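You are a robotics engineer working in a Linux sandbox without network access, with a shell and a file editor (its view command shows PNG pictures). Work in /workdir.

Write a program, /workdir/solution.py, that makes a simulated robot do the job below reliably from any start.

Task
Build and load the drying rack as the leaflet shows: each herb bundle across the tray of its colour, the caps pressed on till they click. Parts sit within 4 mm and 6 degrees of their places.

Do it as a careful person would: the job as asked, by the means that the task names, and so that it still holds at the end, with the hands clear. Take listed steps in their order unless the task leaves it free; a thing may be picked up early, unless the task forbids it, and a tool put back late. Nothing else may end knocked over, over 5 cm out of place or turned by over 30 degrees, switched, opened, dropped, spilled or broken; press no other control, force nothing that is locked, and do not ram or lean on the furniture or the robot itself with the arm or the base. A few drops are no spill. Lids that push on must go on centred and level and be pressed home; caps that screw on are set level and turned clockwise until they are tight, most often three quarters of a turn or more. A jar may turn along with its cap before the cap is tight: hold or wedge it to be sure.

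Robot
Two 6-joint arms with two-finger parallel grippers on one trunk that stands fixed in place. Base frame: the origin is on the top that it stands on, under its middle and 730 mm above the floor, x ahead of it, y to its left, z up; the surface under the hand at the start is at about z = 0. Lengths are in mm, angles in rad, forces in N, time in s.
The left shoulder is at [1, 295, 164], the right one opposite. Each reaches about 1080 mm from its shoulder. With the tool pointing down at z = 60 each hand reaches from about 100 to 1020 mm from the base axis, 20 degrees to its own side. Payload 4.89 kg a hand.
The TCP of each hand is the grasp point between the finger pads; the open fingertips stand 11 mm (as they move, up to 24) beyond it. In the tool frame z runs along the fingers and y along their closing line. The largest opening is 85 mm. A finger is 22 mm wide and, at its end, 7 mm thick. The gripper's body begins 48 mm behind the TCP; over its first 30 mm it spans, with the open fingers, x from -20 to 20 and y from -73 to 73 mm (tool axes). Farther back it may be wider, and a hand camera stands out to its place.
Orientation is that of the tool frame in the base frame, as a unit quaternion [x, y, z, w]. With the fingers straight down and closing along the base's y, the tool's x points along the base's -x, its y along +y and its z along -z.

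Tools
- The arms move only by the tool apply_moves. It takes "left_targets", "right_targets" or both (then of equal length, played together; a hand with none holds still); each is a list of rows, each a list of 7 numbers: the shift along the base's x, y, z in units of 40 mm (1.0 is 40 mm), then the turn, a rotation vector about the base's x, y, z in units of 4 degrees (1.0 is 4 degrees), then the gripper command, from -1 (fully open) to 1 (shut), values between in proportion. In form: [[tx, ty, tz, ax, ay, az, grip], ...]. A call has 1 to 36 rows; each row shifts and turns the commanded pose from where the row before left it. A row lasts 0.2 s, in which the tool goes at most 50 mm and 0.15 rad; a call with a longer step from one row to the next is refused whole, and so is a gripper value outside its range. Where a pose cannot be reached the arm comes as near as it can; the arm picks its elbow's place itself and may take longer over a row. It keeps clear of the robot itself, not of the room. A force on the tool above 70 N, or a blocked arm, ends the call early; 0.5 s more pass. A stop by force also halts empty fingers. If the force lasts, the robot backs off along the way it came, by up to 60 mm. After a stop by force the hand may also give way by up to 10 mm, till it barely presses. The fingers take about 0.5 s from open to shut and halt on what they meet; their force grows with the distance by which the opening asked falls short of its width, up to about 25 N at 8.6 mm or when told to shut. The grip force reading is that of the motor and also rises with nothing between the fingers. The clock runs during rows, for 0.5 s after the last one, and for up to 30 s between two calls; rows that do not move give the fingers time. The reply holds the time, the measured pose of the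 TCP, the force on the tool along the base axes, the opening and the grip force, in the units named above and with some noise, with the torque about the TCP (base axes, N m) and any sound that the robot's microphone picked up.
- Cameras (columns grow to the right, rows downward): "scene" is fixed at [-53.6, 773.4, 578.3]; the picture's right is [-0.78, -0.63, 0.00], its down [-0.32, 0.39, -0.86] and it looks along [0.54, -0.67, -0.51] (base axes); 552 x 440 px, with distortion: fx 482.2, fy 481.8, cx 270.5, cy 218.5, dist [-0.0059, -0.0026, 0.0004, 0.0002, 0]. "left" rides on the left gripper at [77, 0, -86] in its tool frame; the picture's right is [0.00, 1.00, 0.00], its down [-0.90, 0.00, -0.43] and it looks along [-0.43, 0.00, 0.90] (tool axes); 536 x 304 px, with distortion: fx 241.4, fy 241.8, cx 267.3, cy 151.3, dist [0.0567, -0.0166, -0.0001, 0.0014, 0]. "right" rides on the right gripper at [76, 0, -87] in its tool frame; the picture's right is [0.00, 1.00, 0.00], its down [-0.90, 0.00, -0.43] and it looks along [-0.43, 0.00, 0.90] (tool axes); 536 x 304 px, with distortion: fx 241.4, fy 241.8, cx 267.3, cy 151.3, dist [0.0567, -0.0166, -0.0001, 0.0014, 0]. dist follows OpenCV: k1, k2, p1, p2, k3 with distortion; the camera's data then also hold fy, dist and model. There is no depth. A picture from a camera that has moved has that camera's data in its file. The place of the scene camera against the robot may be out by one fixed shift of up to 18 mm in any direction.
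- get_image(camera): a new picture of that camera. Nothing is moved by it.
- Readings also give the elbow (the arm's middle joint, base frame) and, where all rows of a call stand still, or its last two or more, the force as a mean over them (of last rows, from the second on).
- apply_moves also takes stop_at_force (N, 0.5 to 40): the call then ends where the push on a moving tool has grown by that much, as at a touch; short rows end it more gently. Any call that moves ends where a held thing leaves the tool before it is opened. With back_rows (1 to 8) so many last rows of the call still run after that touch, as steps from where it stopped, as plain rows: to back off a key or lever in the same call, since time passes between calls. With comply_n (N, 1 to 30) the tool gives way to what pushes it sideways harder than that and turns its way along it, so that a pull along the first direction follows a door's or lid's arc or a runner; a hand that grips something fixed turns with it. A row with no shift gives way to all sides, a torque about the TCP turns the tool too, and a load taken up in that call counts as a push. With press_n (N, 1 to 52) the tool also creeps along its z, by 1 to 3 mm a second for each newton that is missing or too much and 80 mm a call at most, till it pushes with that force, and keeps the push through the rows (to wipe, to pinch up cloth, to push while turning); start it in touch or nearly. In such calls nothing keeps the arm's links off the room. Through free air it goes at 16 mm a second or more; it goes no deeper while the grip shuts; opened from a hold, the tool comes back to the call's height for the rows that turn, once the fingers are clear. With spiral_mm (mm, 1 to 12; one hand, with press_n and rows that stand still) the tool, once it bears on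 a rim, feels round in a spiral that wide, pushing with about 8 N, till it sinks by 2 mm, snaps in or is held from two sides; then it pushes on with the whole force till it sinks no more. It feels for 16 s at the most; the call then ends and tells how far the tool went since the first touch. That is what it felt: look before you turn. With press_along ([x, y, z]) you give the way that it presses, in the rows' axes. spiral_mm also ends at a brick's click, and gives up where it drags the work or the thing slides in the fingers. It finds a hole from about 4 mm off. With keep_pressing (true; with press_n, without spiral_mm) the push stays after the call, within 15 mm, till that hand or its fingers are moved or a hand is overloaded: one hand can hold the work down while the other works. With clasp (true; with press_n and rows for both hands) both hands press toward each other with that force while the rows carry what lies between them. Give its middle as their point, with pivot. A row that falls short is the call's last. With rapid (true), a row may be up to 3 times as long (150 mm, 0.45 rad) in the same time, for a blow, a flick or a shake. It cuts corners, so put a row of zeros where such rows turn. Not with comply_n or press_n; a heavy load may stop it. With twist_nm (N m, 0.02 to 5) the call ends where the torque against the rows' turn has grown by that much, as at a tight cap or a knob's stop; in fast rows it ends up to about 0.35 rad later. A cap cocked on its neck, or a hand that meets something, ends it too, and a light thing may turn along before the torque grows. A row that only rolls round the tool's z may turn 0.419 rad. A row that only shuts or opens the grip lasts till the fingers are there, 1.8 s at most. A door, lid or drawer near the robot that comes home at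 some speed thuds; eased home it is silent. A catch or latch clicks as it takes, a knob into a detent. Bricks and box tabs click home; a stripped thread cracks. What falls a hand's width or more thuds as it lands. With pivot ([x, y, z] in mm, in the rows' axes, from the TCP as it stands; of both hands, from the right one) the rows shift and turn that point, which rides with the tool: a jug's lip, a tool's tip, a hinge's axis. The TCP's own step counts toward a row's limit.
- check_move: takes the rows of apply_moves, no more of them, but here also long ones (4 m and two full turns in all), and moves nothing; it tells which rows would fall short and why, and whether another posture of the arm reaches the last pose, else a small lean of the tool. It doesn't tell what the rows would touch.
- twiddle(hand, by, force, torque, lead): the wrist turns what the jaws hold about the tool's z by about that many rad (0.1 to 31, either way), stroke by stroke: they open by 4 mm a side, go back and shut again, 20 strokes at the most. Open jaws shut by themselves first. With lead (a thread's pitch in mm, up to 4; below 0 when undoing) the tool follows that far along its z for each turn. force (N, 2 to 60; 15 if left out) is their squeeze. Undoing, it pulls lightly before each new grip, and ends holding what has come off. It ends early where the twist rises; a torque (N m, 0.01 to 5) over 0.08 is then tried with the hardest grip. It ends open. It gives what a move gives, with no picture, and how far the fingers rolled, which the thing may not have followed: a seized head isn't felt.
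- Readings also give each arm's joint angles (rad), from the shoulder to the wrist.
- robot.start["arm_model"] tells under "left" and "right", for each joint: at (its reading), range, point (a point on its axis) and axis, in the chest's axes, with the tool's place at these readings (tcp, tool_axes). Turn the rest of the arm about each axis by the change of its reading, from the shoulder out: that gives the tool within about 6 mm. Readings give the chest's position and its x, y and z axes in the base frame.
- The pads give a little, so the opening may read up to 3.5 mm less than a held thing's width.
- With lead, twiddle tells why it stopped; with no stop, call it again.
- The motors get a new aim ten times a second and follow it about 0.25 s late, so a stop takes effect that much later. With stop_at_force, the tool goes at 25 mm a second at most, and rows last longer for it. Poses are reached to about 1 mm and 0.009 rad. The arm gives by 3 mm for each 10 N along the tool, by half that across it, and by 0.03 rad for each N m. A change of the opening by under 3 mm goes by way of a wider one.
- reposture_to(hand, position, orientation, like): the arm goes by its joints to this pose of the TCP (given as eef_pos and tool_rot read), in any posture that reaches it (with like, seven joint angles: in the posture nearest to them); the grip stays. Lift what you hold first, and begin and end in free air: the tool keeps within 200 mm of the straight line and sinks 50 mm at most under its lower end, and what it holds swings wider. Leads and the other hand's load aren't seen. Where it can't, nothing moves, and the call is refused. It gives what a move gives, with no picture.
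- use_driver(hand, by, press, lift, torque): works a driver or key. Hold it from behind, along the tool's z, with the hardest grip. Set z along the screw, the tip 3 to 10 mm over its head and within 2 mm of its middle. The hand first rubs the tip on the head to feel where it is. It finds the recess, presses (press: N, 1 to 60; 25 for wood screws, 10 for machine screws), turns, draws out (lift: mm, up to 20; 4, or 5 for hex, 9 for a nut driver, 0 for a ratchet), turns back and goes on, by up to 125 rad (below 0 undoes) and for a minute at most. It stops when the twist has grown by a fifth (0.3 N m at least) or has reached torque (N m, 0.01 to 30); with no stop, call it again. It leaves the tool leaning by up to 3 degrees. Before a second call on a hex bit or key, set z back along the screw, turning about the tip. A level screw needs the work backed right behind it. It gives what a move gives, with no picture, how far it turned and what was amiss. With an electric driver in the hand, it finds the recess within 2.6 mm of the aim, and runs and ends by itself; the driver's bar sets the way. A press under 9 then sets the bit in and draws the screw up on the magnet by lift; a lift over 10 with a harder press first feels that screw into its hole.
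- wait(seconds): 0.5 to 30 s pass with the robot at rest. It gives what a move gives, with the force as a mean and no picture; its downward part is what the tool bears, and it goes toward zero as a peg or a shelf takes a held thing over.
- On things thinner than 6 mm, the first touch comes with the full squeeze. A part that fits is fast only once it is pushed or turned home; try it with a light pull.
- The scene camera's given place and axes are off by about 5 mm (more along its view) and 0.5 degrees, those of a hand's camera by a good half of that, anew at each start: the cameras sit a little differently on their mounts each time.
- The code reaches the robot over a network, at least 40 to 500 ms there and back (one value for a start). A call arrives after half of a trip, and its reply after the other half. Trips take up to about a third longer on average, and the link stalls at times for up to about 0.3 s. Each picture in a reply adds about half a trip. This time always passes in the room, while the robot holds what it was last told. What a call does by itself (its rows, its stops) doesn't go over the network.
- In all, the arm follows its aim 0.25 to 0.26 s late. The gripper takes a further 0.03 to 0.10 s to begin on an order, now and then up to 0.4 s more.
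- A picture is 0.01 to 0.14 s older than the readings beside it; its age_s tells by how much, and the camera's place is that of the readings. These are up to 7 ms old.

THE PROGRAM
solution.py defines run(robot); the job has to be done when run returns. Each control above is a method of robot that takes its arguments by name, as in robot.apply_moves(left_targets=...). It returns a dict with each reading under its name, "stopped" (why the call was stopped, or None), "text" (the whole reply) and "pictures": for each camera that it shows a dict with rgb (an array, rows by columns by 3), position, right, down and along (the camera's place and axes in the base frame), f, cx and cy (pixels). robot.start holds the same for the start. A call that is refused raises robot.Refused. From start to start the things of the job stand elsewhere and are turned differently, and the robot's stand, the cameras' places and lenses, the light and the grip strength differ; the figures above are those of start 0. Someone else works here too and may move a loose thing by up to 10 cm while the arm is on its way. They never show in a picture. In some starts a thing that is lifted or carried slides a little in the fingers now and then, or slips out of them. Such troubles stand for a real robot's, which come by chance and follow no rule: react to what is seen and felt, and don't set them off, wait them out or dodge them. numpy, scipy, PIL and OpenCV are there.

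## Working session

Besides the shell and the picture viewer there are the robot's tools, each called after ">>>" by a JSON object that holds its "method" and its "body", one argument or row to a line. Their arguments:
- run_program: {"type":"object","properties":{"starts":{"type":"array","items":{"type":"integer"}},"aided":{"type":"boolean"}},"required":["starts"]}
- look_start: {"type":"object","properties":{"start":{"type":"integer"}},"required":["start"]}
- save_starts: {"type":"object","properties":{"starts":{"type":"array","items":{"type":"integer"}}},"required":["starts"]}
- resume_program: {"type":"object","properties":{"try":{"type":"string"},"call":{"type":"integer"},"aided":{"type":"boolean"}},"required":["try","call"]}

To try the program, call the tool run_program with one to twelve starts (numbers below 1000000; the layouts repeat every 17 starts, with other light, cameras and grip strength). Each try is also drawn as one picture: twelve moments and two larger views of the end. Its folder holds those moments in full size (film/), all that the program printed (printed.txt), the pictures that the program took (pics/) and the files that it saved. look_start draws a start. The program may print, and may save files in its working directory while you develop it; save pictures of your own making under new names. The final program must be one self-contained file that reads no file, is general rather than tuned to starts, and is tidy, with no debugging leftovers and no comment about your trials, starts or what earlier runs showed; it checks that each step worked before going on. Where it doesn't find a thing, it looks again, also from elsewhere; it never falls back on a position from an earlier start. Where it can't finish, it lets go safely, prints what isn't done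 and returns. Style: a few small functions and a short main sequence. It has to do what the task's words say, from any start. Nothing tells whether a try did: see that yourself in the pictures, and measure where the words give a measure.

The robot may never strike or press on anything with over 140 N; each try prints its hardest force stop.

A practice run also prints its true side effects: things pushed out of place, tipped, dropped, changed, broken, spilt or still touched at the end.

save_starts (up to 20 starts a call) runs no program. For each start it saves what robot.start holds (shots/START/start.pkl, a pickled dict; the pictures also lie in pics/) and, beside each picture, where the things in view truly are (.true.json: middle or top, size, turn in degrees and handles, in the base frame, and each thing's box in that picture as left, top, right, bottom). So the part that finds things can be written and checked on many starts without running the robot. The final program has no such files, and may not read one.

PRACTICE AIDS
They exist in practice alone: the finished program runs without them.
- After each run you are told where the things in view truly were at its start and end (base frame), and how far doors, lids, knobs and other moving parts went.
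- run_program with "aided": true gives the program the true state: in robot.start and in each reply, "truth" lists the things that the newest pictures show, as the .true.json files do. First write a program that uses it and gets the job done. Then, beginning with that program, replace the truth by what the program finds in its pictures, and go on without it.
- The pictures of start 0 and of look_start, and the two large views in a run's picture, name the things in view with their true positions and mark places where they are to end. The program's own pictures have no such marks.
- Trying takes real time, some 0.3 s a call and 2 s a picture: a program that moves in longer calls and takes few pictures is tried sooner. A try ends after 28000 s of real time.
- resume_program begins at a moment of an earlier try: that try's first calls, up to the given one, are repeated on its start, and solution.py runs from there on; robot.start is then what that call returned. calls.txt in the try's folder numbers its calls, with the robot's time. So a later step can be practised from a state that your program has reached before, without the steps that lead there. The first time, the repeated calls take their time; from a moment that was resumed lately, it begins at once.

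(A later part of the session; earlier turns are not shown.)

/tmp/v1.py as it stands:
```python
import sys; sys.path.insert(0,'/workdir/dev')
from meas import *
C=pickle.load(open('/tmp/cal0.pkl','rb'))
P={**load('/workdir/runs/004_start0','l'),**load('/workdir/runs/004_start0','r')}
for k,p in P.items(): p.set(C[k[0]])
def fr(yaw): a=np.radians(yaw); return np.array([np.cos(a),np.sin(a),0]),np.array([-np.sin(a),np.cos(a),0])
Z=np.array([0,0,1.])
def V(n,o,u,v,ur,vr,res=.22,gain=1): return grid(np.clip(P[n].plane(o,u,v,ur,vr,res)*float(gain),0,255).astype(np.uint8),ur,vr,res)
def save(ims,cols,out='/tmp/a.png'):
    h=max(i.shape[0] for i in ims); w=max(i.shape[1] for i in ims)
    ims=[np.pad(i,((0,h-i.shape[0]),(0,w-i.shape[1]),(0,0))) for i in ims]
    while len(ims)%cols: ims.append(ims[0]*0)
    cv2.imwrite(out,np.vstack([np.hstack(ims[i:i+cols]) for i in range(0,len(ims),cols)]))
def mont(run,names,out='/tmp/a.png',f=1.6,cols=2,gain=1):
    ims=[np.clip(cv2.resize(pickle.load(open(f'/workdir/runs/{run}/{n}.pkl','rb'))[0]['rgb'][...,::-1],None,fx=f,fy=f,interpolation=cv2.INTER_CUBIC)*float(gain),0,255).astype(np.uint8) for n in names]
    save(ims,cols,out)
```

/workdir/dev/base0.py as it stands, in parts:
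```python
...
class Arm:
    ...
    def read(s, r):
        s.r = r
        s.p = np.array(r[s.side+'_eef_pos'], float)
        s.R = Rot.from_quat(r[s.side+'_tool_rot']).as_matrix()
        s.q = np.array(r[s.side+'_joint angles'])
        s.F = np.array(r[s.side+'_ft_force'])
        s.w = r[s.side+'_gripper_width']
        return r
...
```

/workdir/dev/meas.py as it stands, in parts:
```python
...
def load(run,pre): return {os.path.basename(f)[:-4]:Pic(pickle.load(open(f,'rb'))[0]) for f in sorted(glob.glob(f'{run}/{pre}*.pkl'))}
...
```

```bash
cd /workdir; cat solution.py | tail -70; ls runs/007_start0 runs/007_start0/pics
```

```text
        a = Rot.from_matrix(R@s.R.T).as_rotvec()
        n = int(max(1, np.ceil(np.linalg.norm(d)/step), np.ceil(np.linalg.norm(a)/astep)))
        return [[*(d/n/40), *(np.degrees(a)/n/4), s.grip]]*n
    def go(s, p, R=None, step=40., **kw):
        R = s.R if R is None else R
        rows = s.rows(p, R, step)
        for i in range(0, len(rows), 36):
            r = s.read(s.robot.apply_moves(**{s.side+'_targets': [[float(x) for x in w] for w in rows[i:i+36]]}, **kw))
            if r['stopped']: print('stopped', r['stopped']); break
        print(s.side, 'go', np.round(p,1), '->', s.p, 'aerr', np.round(np.degrees(Rot.from_matrix(R@s.R.T).as_rotvec()),1), s.q, s.F, list(r.get('pictures',{})))
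        return r
    def shot(s, name):
        r = s.robot.get_image(camera=s.side)
        pic = r['pictures'][s.side]
        pickle.dump((pic, s.p, s.R, r.get('truth')), open(name+'.pkl','wb'))
        return pic
    def view(s, at, R, dist, name):
        along = R@np.array([-0.431,0,0.902])
        cam = np.array(at)-along*dist
        s.go(cam-R@np.array([77,0,-86.]), R)
        return s.shot(name)

def unit(v): return np.asarray(v,float)/np.linalg.norm(v)
MIR = np.diag([1.,-1,1])
def ik(side, p, R):
    p = np.array(p,float)
    if side=='right': p, R = MIR@p, MIR@R@MIR
    z = R[:,2]; W = p-242.1*z; d = W-[60,420,164]
    r2 = d[0]**2+d[1]**2-134**2
    if r2<1: return None
    q0 = -np.arctan2(d[1],d[0])-np.arctan2(134,np.sqrt(r2))
    e = np.array([np.cos(q0),-np.sin(q0),0]); n = np.array([np.sin(q0),np.cos(q0),0])
    u = unit(np.cross(z,n)); w = d-100*u
    a,b = w@e, w[2]
    c = (a*a+b*b-425**2-392**2)/(2*425*392)
    if abs(c)>1: return None
    q3 = np.arccos(c); q1 = np.arctan2(a,b)-np.arctan2(392*np.sin(q3),425+392*c)
    q4 = q1+q3-np.arctan2(-u[2],u@e)
    return np.array([q0,q1,0,q3,q4,np.arccos(-z@n),np.arctan2(R[:,0]@np.cross(z,u),-R[:,0]@u)])
def tool(yaw, tilt=0):
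    """yaw 0: camera on the -x side looking to +x; tilt>0 points the fingers the way the camera looks"""
    return rot('z',yaw)@rot('y',-tilt)@DOWN

def run(robot):
    L = Arm(robot,'left'); Rr = Arm(robot,'right')
    def shot(A,name):
        r=robot.get_image(camera=A.side)
        pickle.dump((r['pictures'][A.side],A.p,A.R,r.get('truth'),{k:v for k,v in A.r.items() if k not in('pictures','truth')}),open(name+'.pkl','wb'))
    def at(A,cam,yaw,tilt):
        R=tool(yaw,tilt); A.go(np.array(cam)-R@[77,0,-86.],R)
    for A in (L,Rr): A.go([A.p[0],A.p[1],360])
    L.go([450,430,360])
    for A,s in ((Rr,-1),(L,1)):
        for k,(x,y,yaw) in enumerate([(500,400,0),(380,430,-80),(420,200,-80),(280,120,-150),(330,200,-100)]):
            if k==4: break
            at(A,[x,s*y,450],s*yaw,-25); shot(A,f'{A.side[0]}s{k}')
        A.go([420,s*430,360],tool(s*-60)); A.go([420,s*430,360],tool(0))
    rng=np.random.default_rng(int(robot.start['left_eef_pos'][0]*10)); out=[]
    A=Rr
    for i in range(60):
        while True:
            ang=rng.uniform(-.8,1.5); rad=rng.uniform(130,340); z=rng.choice([25,25,60,120,200,300])
            p=np.array([60+rad*np.cos(ang),-420+rad*np.sin(ang),z]); yaw=rng.uniform(-170,170); R=tool(yaw,rng.uniform(-35,35))
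            q=ik('right',p,R)
            if q is not None and abs(q[6])<2.9 and q[3]<2.85 and abs(np.degrees(ang)-yaw)<150: break
        p1=p+[200*np.cos(ang),200*np.sin(ang),0]
        a=Rot.from_matrix(R@A.R.T).as_rotvec()
        r=robot.check_move(right_targets=[[*map(float,(p1-A.p)/40),*map(float,np.degrees(a)/4),-1],[*map(float,(p-p1)/40),0,0,0,-1]])
        out.append((p,R,r['text']))
    pickle.dump(out,open('chk.pkl','wb'))
runs/007_start0:
calls.txt
chk.pkl
film
film.png
ls0.pkl
ls1.pkl
ls2.pkl
ls3.pkl
pics
printed.txt
rs0.pkl
rs1.pkl
rs2.pkl
rs3.pkl
solution.py

runs/007_start0/pics:
000_left.json
000_left.png
000_right.json
000_right.png
000_scene.json
000_scene.png
006_right.json
006_right.png
008_right.json
008_right.png
011_right.json
011_right.png
013_right.json
013_right.png
018_left.json
018_left.png
021_left.json
021_left.png
024_left.json
024_left.png
026_left.json
026_left.png
```

```bash
cd /workdir; cat > /tmp/a.py <<'E'
exec(open('/tmp/v1.py').read())
mont('007_start0',['rs0','rs1','rs2','rs3','ls0','ls1','ls2','ls3'],f=1.5)
E
python3 /tmp/a.py; python3 - <<'E'
import pickle,glob,collections,re
c=collections.Counter()
for f in sorted(glob.glob('/workdir/runs/007_start*/chk.pkl')):
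    for p,R,t in pickle.load(open(f,'rb')):
        c[re.sub(r'[-\d.]+','#',t)[:260]]+=1
for k,v in c.most_common(20): print(v,k)
E
```

```text
403 every row is in reach
120 right hand would fall short: row # (row #: the arm would meet the robot's body; short by # mm and # rad; no clear posture reaches the last pose from here; it does with the tool turned by [#, #, #] rad about the base axes)
10 right hand would fall short: row # (row #: the arm would meet the robot's body; short by # mm and # rad; no clear posture reaches the last pose from here)
2 right hand would fall short: row # (row #: the arm would meet the robot's body; short by # mm and # rad; another posture of the arm reaches the last pose)
1 right hand would fall short: row #, # (row #: the arm would meet the robot's body; short by # mm and # rad; no clear posture reaches the last pose from here; it does with the tool turned by [#, #, #] rad about the base axes)
1 right hand would fall short: row #, # (row #: the arm would meet the robot's body; short by # mm and # rad; another posture of the arm reaches the last pose)
1 right hand would fall short: row # (row #: joint # at its end (# is at the shoulder); short by # mm and # rad; another posture of the arm reaches the last pose)
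1 right hand would fall short: row # (row #: the arm would meet the other arm; short by # mm and # rad; another posture of the arm reaches the last pose)
1 right hand would fall short: row #, # (row #: the arm would meet the other arm; short by # mm and # rad; another posture of the arm reaches the last pose)
```

View /tmp/a.png

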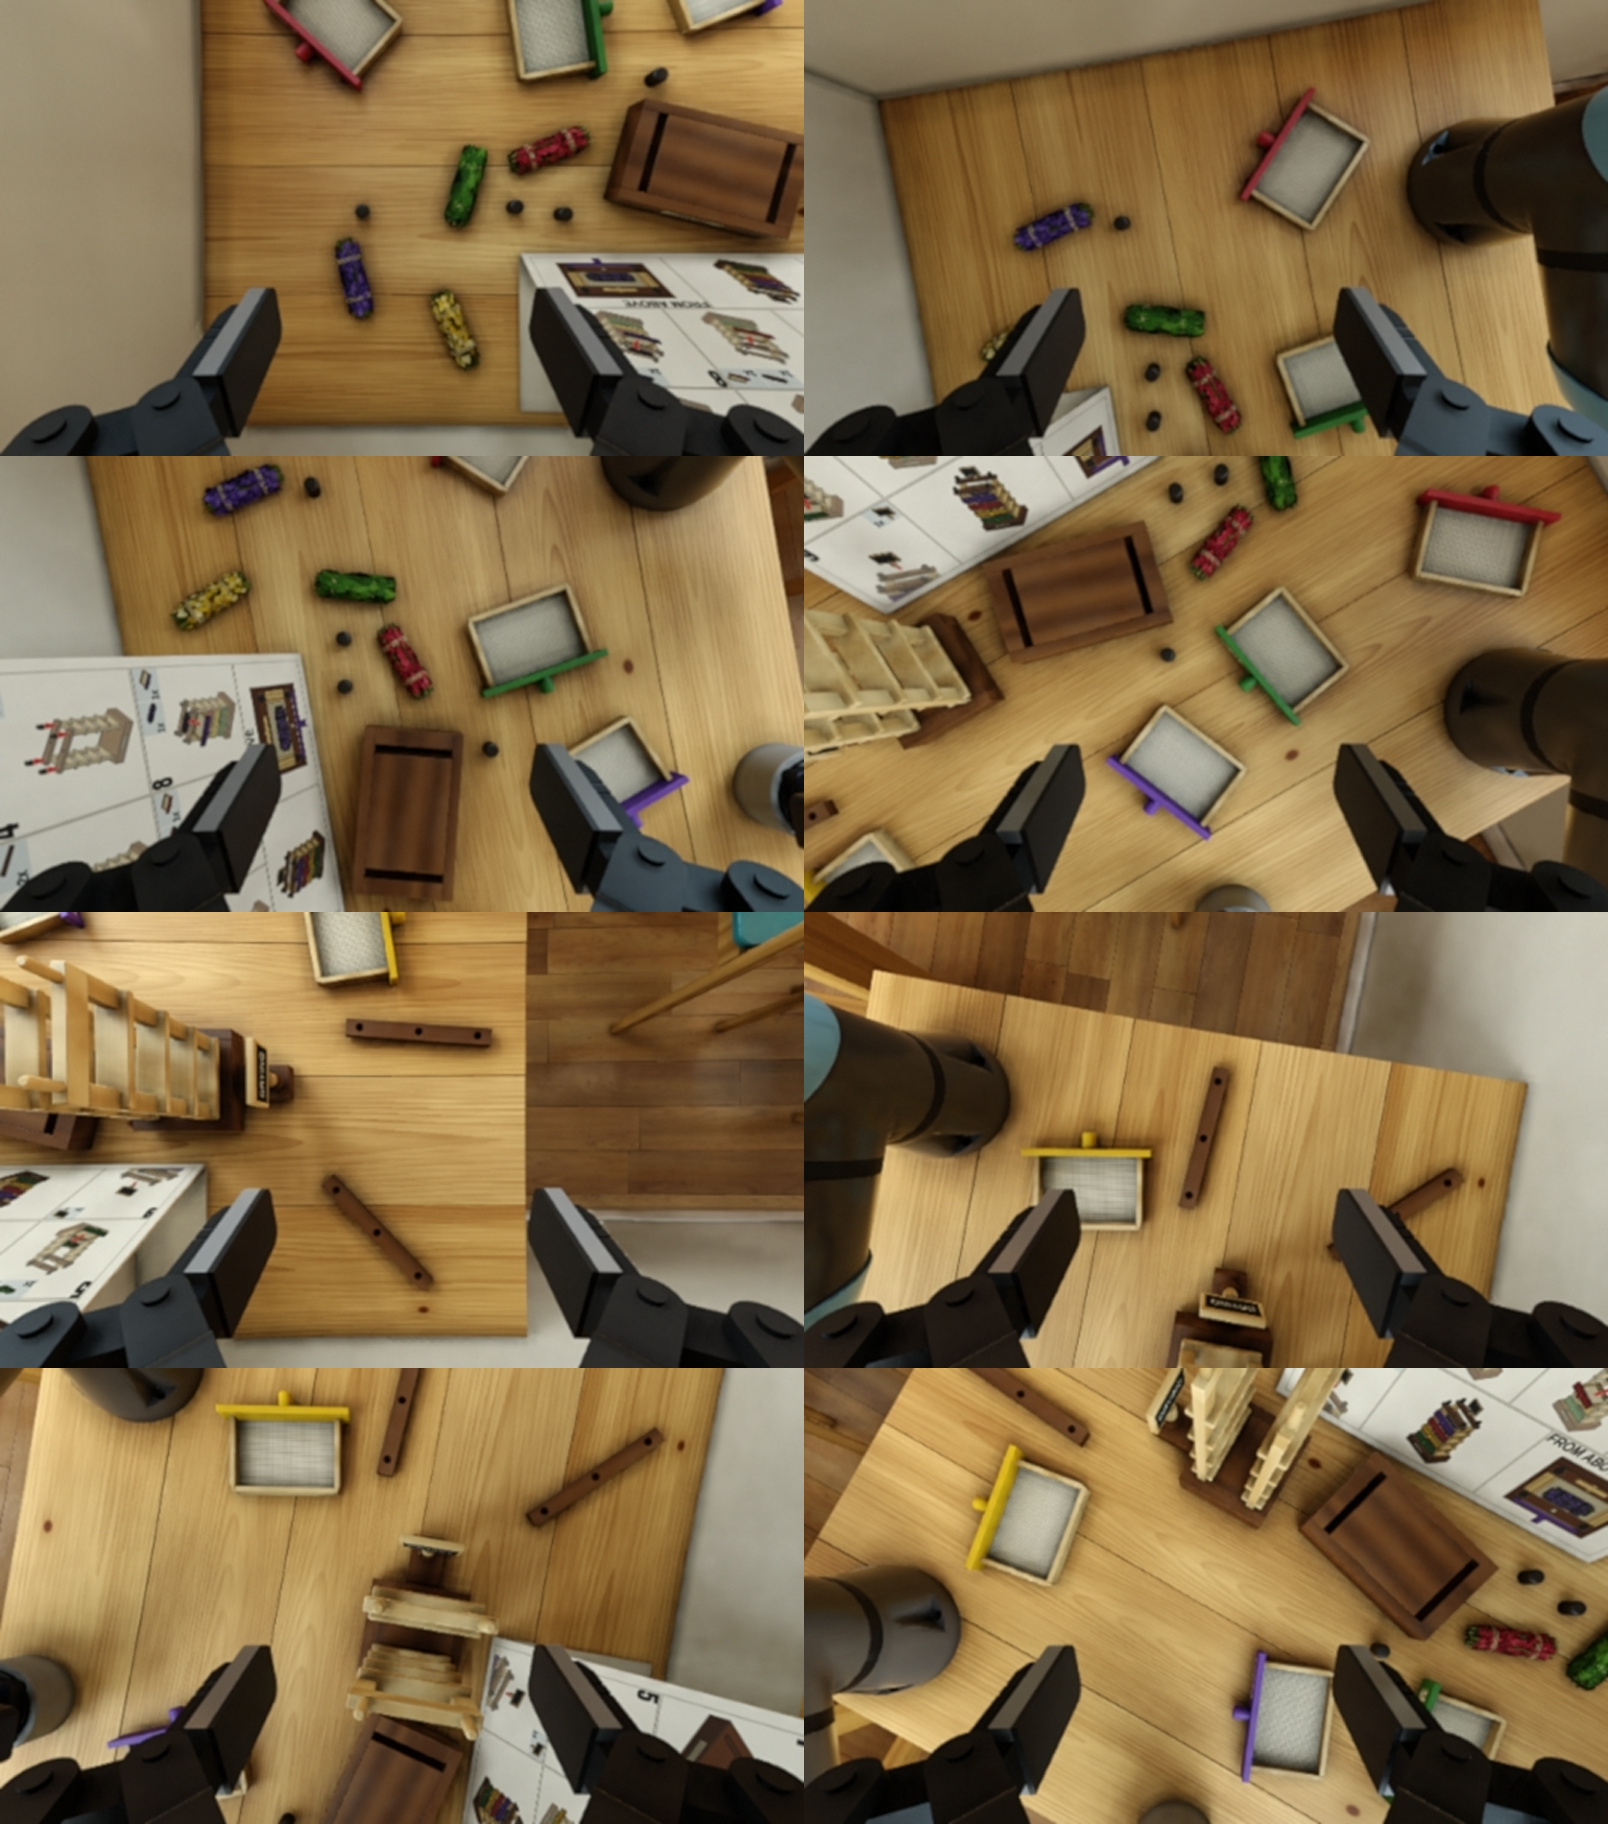

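View /workdir/start0/pics/000_scene.png

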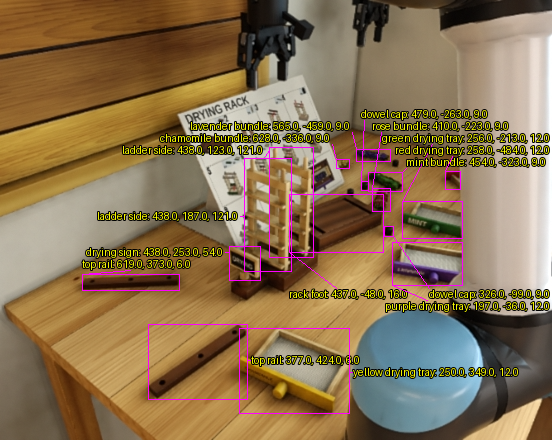

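```bash
cd /workdir; cat shots/0/pics/000_scene.true.json | head -c 1500; echo; python3 -c "import matplotlib; print(matplotlib.__version__)"; python3 - <<'E'
import pickle
d=pickle.load(open('/workdir/runs/007_start0/rs0.pkl','rb'))
print(d[3])
print(d[4].keys())
E
```

```text
{"time_s": 0.0, "things": [{"name": "rack foot", "centre": [437.0, -48.0, 16.0], "size": [190.0, 116.0, 32.0], "yaw": 75.0, "tilt": 0, "foot_top_z": [0.0, 32.0], "box": [289, 194, 383, 252]}, {"name": "ladder side", "centre": [438.0, 187.0, 121.0], "size": [26.0, 90.0, 229.0], "yaw": -90.0, "tilt": 0, "foot_top_z": [6.0, 235.0], "box": [244, 158, 291, 271]}, {"name": "top rail", "centre": [377.0, 424.0, 6.0], "size": [176.0, 20.0, 12.0], "yaw": -94.0, "tilt": 0, "foot_top_z": [0.0, 12.0], "box": [148, 324, 247, 399]}, {"name": "ladder side", "centre": [438.0, 123.0, 121.0], "size": [26.0, 90.0, 229.0], "yaw": -90.0, "tilt": 0, "foot_top_z": [6.0, 235.0], "box": [269, 147, 313, 257]}, {"name": "top rail", "centre": [619.0, 373.0, 6.0], "size": [176.0, 20.0, 12.0], "yaw": -136.0, "tilt": 0, "foot_top_z": [0.0, 12.0], "box": [82, 274, 179, 290]}, {"name": "green drying tray", "centre": [256.0, -213.0, 12.0], "size": [152.0, 116.0, 24.0], "yaw": -171.0, "tilt": 0, "foot_top_z": [0.0, 24.0], "box": [402, 201, 462, 238]}, {"name": "mint bundle", "centre": [454.0, -323.0, 9.0], "size": [100.0, 32.0, 18.0], "yaw": 164.0, "tilt": 0, "foot_top_z": [0.0, 18.0], "box": [368, 172, 402, 191]}, {"name": "yellow drying tray", "centre": [250.0, 349.0, 12.0], "size": [152.0, 116.0, 24.0], "yaw": -171.0, "tilt": 0, "foot_top_z": [0.0, 24.0], "box": [239, 328, 349, 413]}, {"name": "chamomile bundle", "centre": [628.0, -336.0, 9.0], "size": [100.0, 32.0, 18.0], "yaw": 23.0, "tilt": 0, "foot_top_z
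[{'name': 'rack foot', 'centre': [437.0, -48.0, 16.0], 'size': [190.0, 116.0, 32.0], 'yaw': 75.0, 'tilt': 0, 'foot_top_z': [0.0, 32.0]}, {'name': 'ladder side', 'centre': [438.0, 187.0, 121.0], 'size': [26.0, 90.0, 229.0], 'yaw': -90.0, 'tilt': 0, 'foot_top_z': [6.0, 235.0]}, {'name': 'top rail', 'centre': [377.0, 424.0, 6.0], 'size': [176.0, 20.0, 12.0], 'yaw': -94.0, 'tilt': 0, 'foot_top_z': [0.0, 12.0]}, {'name': 'ladder side', 'centre': [438.0, 123.0, 121.0], 'size': [26.0, 90.0, 229.0], 'yaw': -90.0, 'tilt': 0, 'foot_top_z': [6.0, 235.0]}, {'name': 'top rail', 'centre': [619.0, 373.0, 6.0], 'size': [176.0, 20.0, 12.0], 'yaw': -136.0, 'tilt': 0, 'foot_top_z': [0.0, 12.0]}, {'name': 'green drying tray', 'centre': [256.0, -213.0, 12.0], 'size': [152.0, 116.0, 24.0], 'yaw': -171.0, 'tilt': 0, 'foot_top_z': [0.0, 24.0]}, {'name': 'mint bundle', 'centre': [454.0, -323.0, 9.0], 'size': [100.0, 32.0, 18.0], 'yaw': 164.0, 'tilt': 0, 'foot_top_z': [0.0, 18.0]}, {'name': 'yellow drying tray', 'centre': [250.0, 349.0, 12.0], 'size': [152.0, 116.0, 24.0], 'yaw': -171.0, 'tilt': 0, 'foot_top_z': [0.0, 24.0]}, {'name': 'chamomile bundle', 'centre': [628.0, -336.0, 9.0], 'size': [100.0, 32.0, 18.0], 'yaw': 23.0, 'tilt': 0, 'foot_top_z': [0.0, 18.0]}, {'name': 'red drying tray', 'centre': [258.0, -484.0, 12.0], 'size': [152.0, 116.0, 24.0], 'yaw': 48.0, 'tilt': 0, 'foot_top_z': [0.0, 24.0]}, {'name': 'rose bundle', 'centre': [410.0, -223.0, 9.0], 'size': [100.0, 32.0, 18.0], 'yaw': 111.0, 'tilt': 0, 'foot_top_z': [0.0, 18.0]}, {'name': 'purple drying tray', 'centre': [197.0, -36.0, 12.0], 'size': [152.0, 116.0, 24.0], 'yaw': -158.0, 'tilt': 0, 'foot_top_z': [0.0, 24.0]}, {'name': 'lavender bundle', 'centre': [565.0, -459.0, 9.0], 'size': [100.0, 32.0, 18.0], 'yaw': -166.0, 'tilt': 0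, 'foot_top_z': [0.0, 18.0]}, {'name': 'drying sign', 'centre': [438.0, 253.0, 54.0], 'size': [66.0, 16.0, 66.0], 'yaw': 0.0, 'tilt': 0, 'foot_top_z': [21.0, 87.0]}, {'name': 'dowel cap', 'centre': [479.0, -263.0, 9.0], 'size': [18.0, 18.0, 18.0], 'yaw': -155.0, 'tilt': 0, 'foot_top_z': [0.0, 18.0]}, {'name': 'dowel cap', 'centre': [326.0, -99.0, 9.0], 'size': [18.0, 18.0, 18.0], 'yaw': -72.0, 'tilt': 0, 'foot_top_z': [0.0, 18.0]}]
dict_keys(['stopped', 'text', 'clock', 'left_eef_pos', 'left_tool_rot', 'left_ft_force', 'left_wrist_torque', 'left_gripper_width', 'left_grip_force', 'left_joint angles', 'left_elbow', 'right_eef_pos', 'right_tool_rot', 'right_ft_force', 'right_wrist_torque', 'right_gripper_width', 'right_grip_force', 'right_joint angles', 'right_elbow', "right joints allow a turn about the tool's z of", 'chest position', 'chest axes'])Traceback (most recent call last):
  File "<string>", line 1, in <module>
    import matplotlib; print(matplotlib.__version__)
    ^^^^^^^^^^^^^^^^^
ModuleNotFoundError: No module named 'matplotlib'
```

```bash
cd /workdir; cat > dev/lay.py <<'E'
import json,glob,pickle,numpy as np,cv2
def truth(k):
    T=[]
    def add(ts):
        for t in ts:
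            if not any(t['name']==u['name'] and np.hypot(*(np.array(t['centre'])-u['centre'])[:2])<8 for u in T): T.append(t)
    for f in sorted(glob.glob(f'/workdir/shots/{k%17}/pics/*.true.json')): add(json.load(open(f))['things'])
    for f in sorted(glob.glob(f'/workdir/runs/00[78]_start{k%17}/?s?.pkl')):
        t=pickle.load(open(f,'rb'))[3]
        if t: add(t)
    return T
COL={'green':(0,160,0),'mint':(0,160,0),'yellow':(0,200,220),'chamomile':(0,200,220),'red':(0,0,220),'rose':(0,0,220),'purple':(200,0,140),'lavender':(200,0,140),'rack':(30,60,110),'ladder':(120,170,200),'top':(30,60,110),'dowel':(0,0,0),'drying':(90,90,90)}
def draw(T,s=.42,title=''):
    im=np.full((int(800*s),int(1300*s),3),255,np.uint8)
    P=lambda x,y:(int((600-y)*s),int((750-x)*s))
    for y in (420,-420): cv2.circle(im,P(60,y),int(75*s),(150,150,150),-1); cv2.circle(im,P(60,y),int(255*s),(200,200,200),1)
    cv2.circle(im,P(0,0),int(45*s),(150,150,150),-1)
    for t in T:
        c=np.array(t['centre'][:2]);a=np.radians(t['yaw']);u=np.array([np.cos(a),np.sin(a)]);v=np.array([-u[1],u[0]]);w,d=t['size'][0]/2,t['size'][1]/2
        col=COL[t['name'].split()[0]]
        cv2.polylines(im,[np.array([P(*(c+u*i*w+v*j*d)) for i,j in((1,1),(1,-1),(-1,-1),(-1,1))])],True,col,2 if 'bundle' in t['name'] else 1)
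        if 'tray' in t['name'] or 'foot' in t['name']: cv2.circle(im,P(*(c-v*d)),4,col,-1)
    cv2.putText(im,title,(5,20),0,.6,0,2); im[-1]=0; im[:,-1]=0
    return im
if __name__=='__main__':
    ims=[draw(truth(k),title=f'{k} n={len(truth(k))}') for k in range(17)]; ims.append(ims[0]*0)
    cv2.imwrite('/tmp/a.png',np.vstack([np.hstack(ims[i:i+3]) for i in range(0,18,3)]))
E
python3 - <<'E'
s=open('/workdir/solution.py').read()
i=s.index("    rng=np.random")
open('/workdir/solution.py','w').write(s[:i])
E
tail -5 solution.py
```

```text
    for A,s in ((Rr,-1),(L,1)):
        for k,(x,y,yaw) in enumerate([(500,400,0),(380,430,-80),(420,200,-80),(280,120,-150),(330,200,-100)]):
            if k==4: break
            at(A,[x,s*y,450],s*yaw,-25); shot(A,f'{A.side[0]}s{k}')
        A.go([420,s*430,360],tool(s*-60)); A.go([420,s*430,360],tool(0))
```

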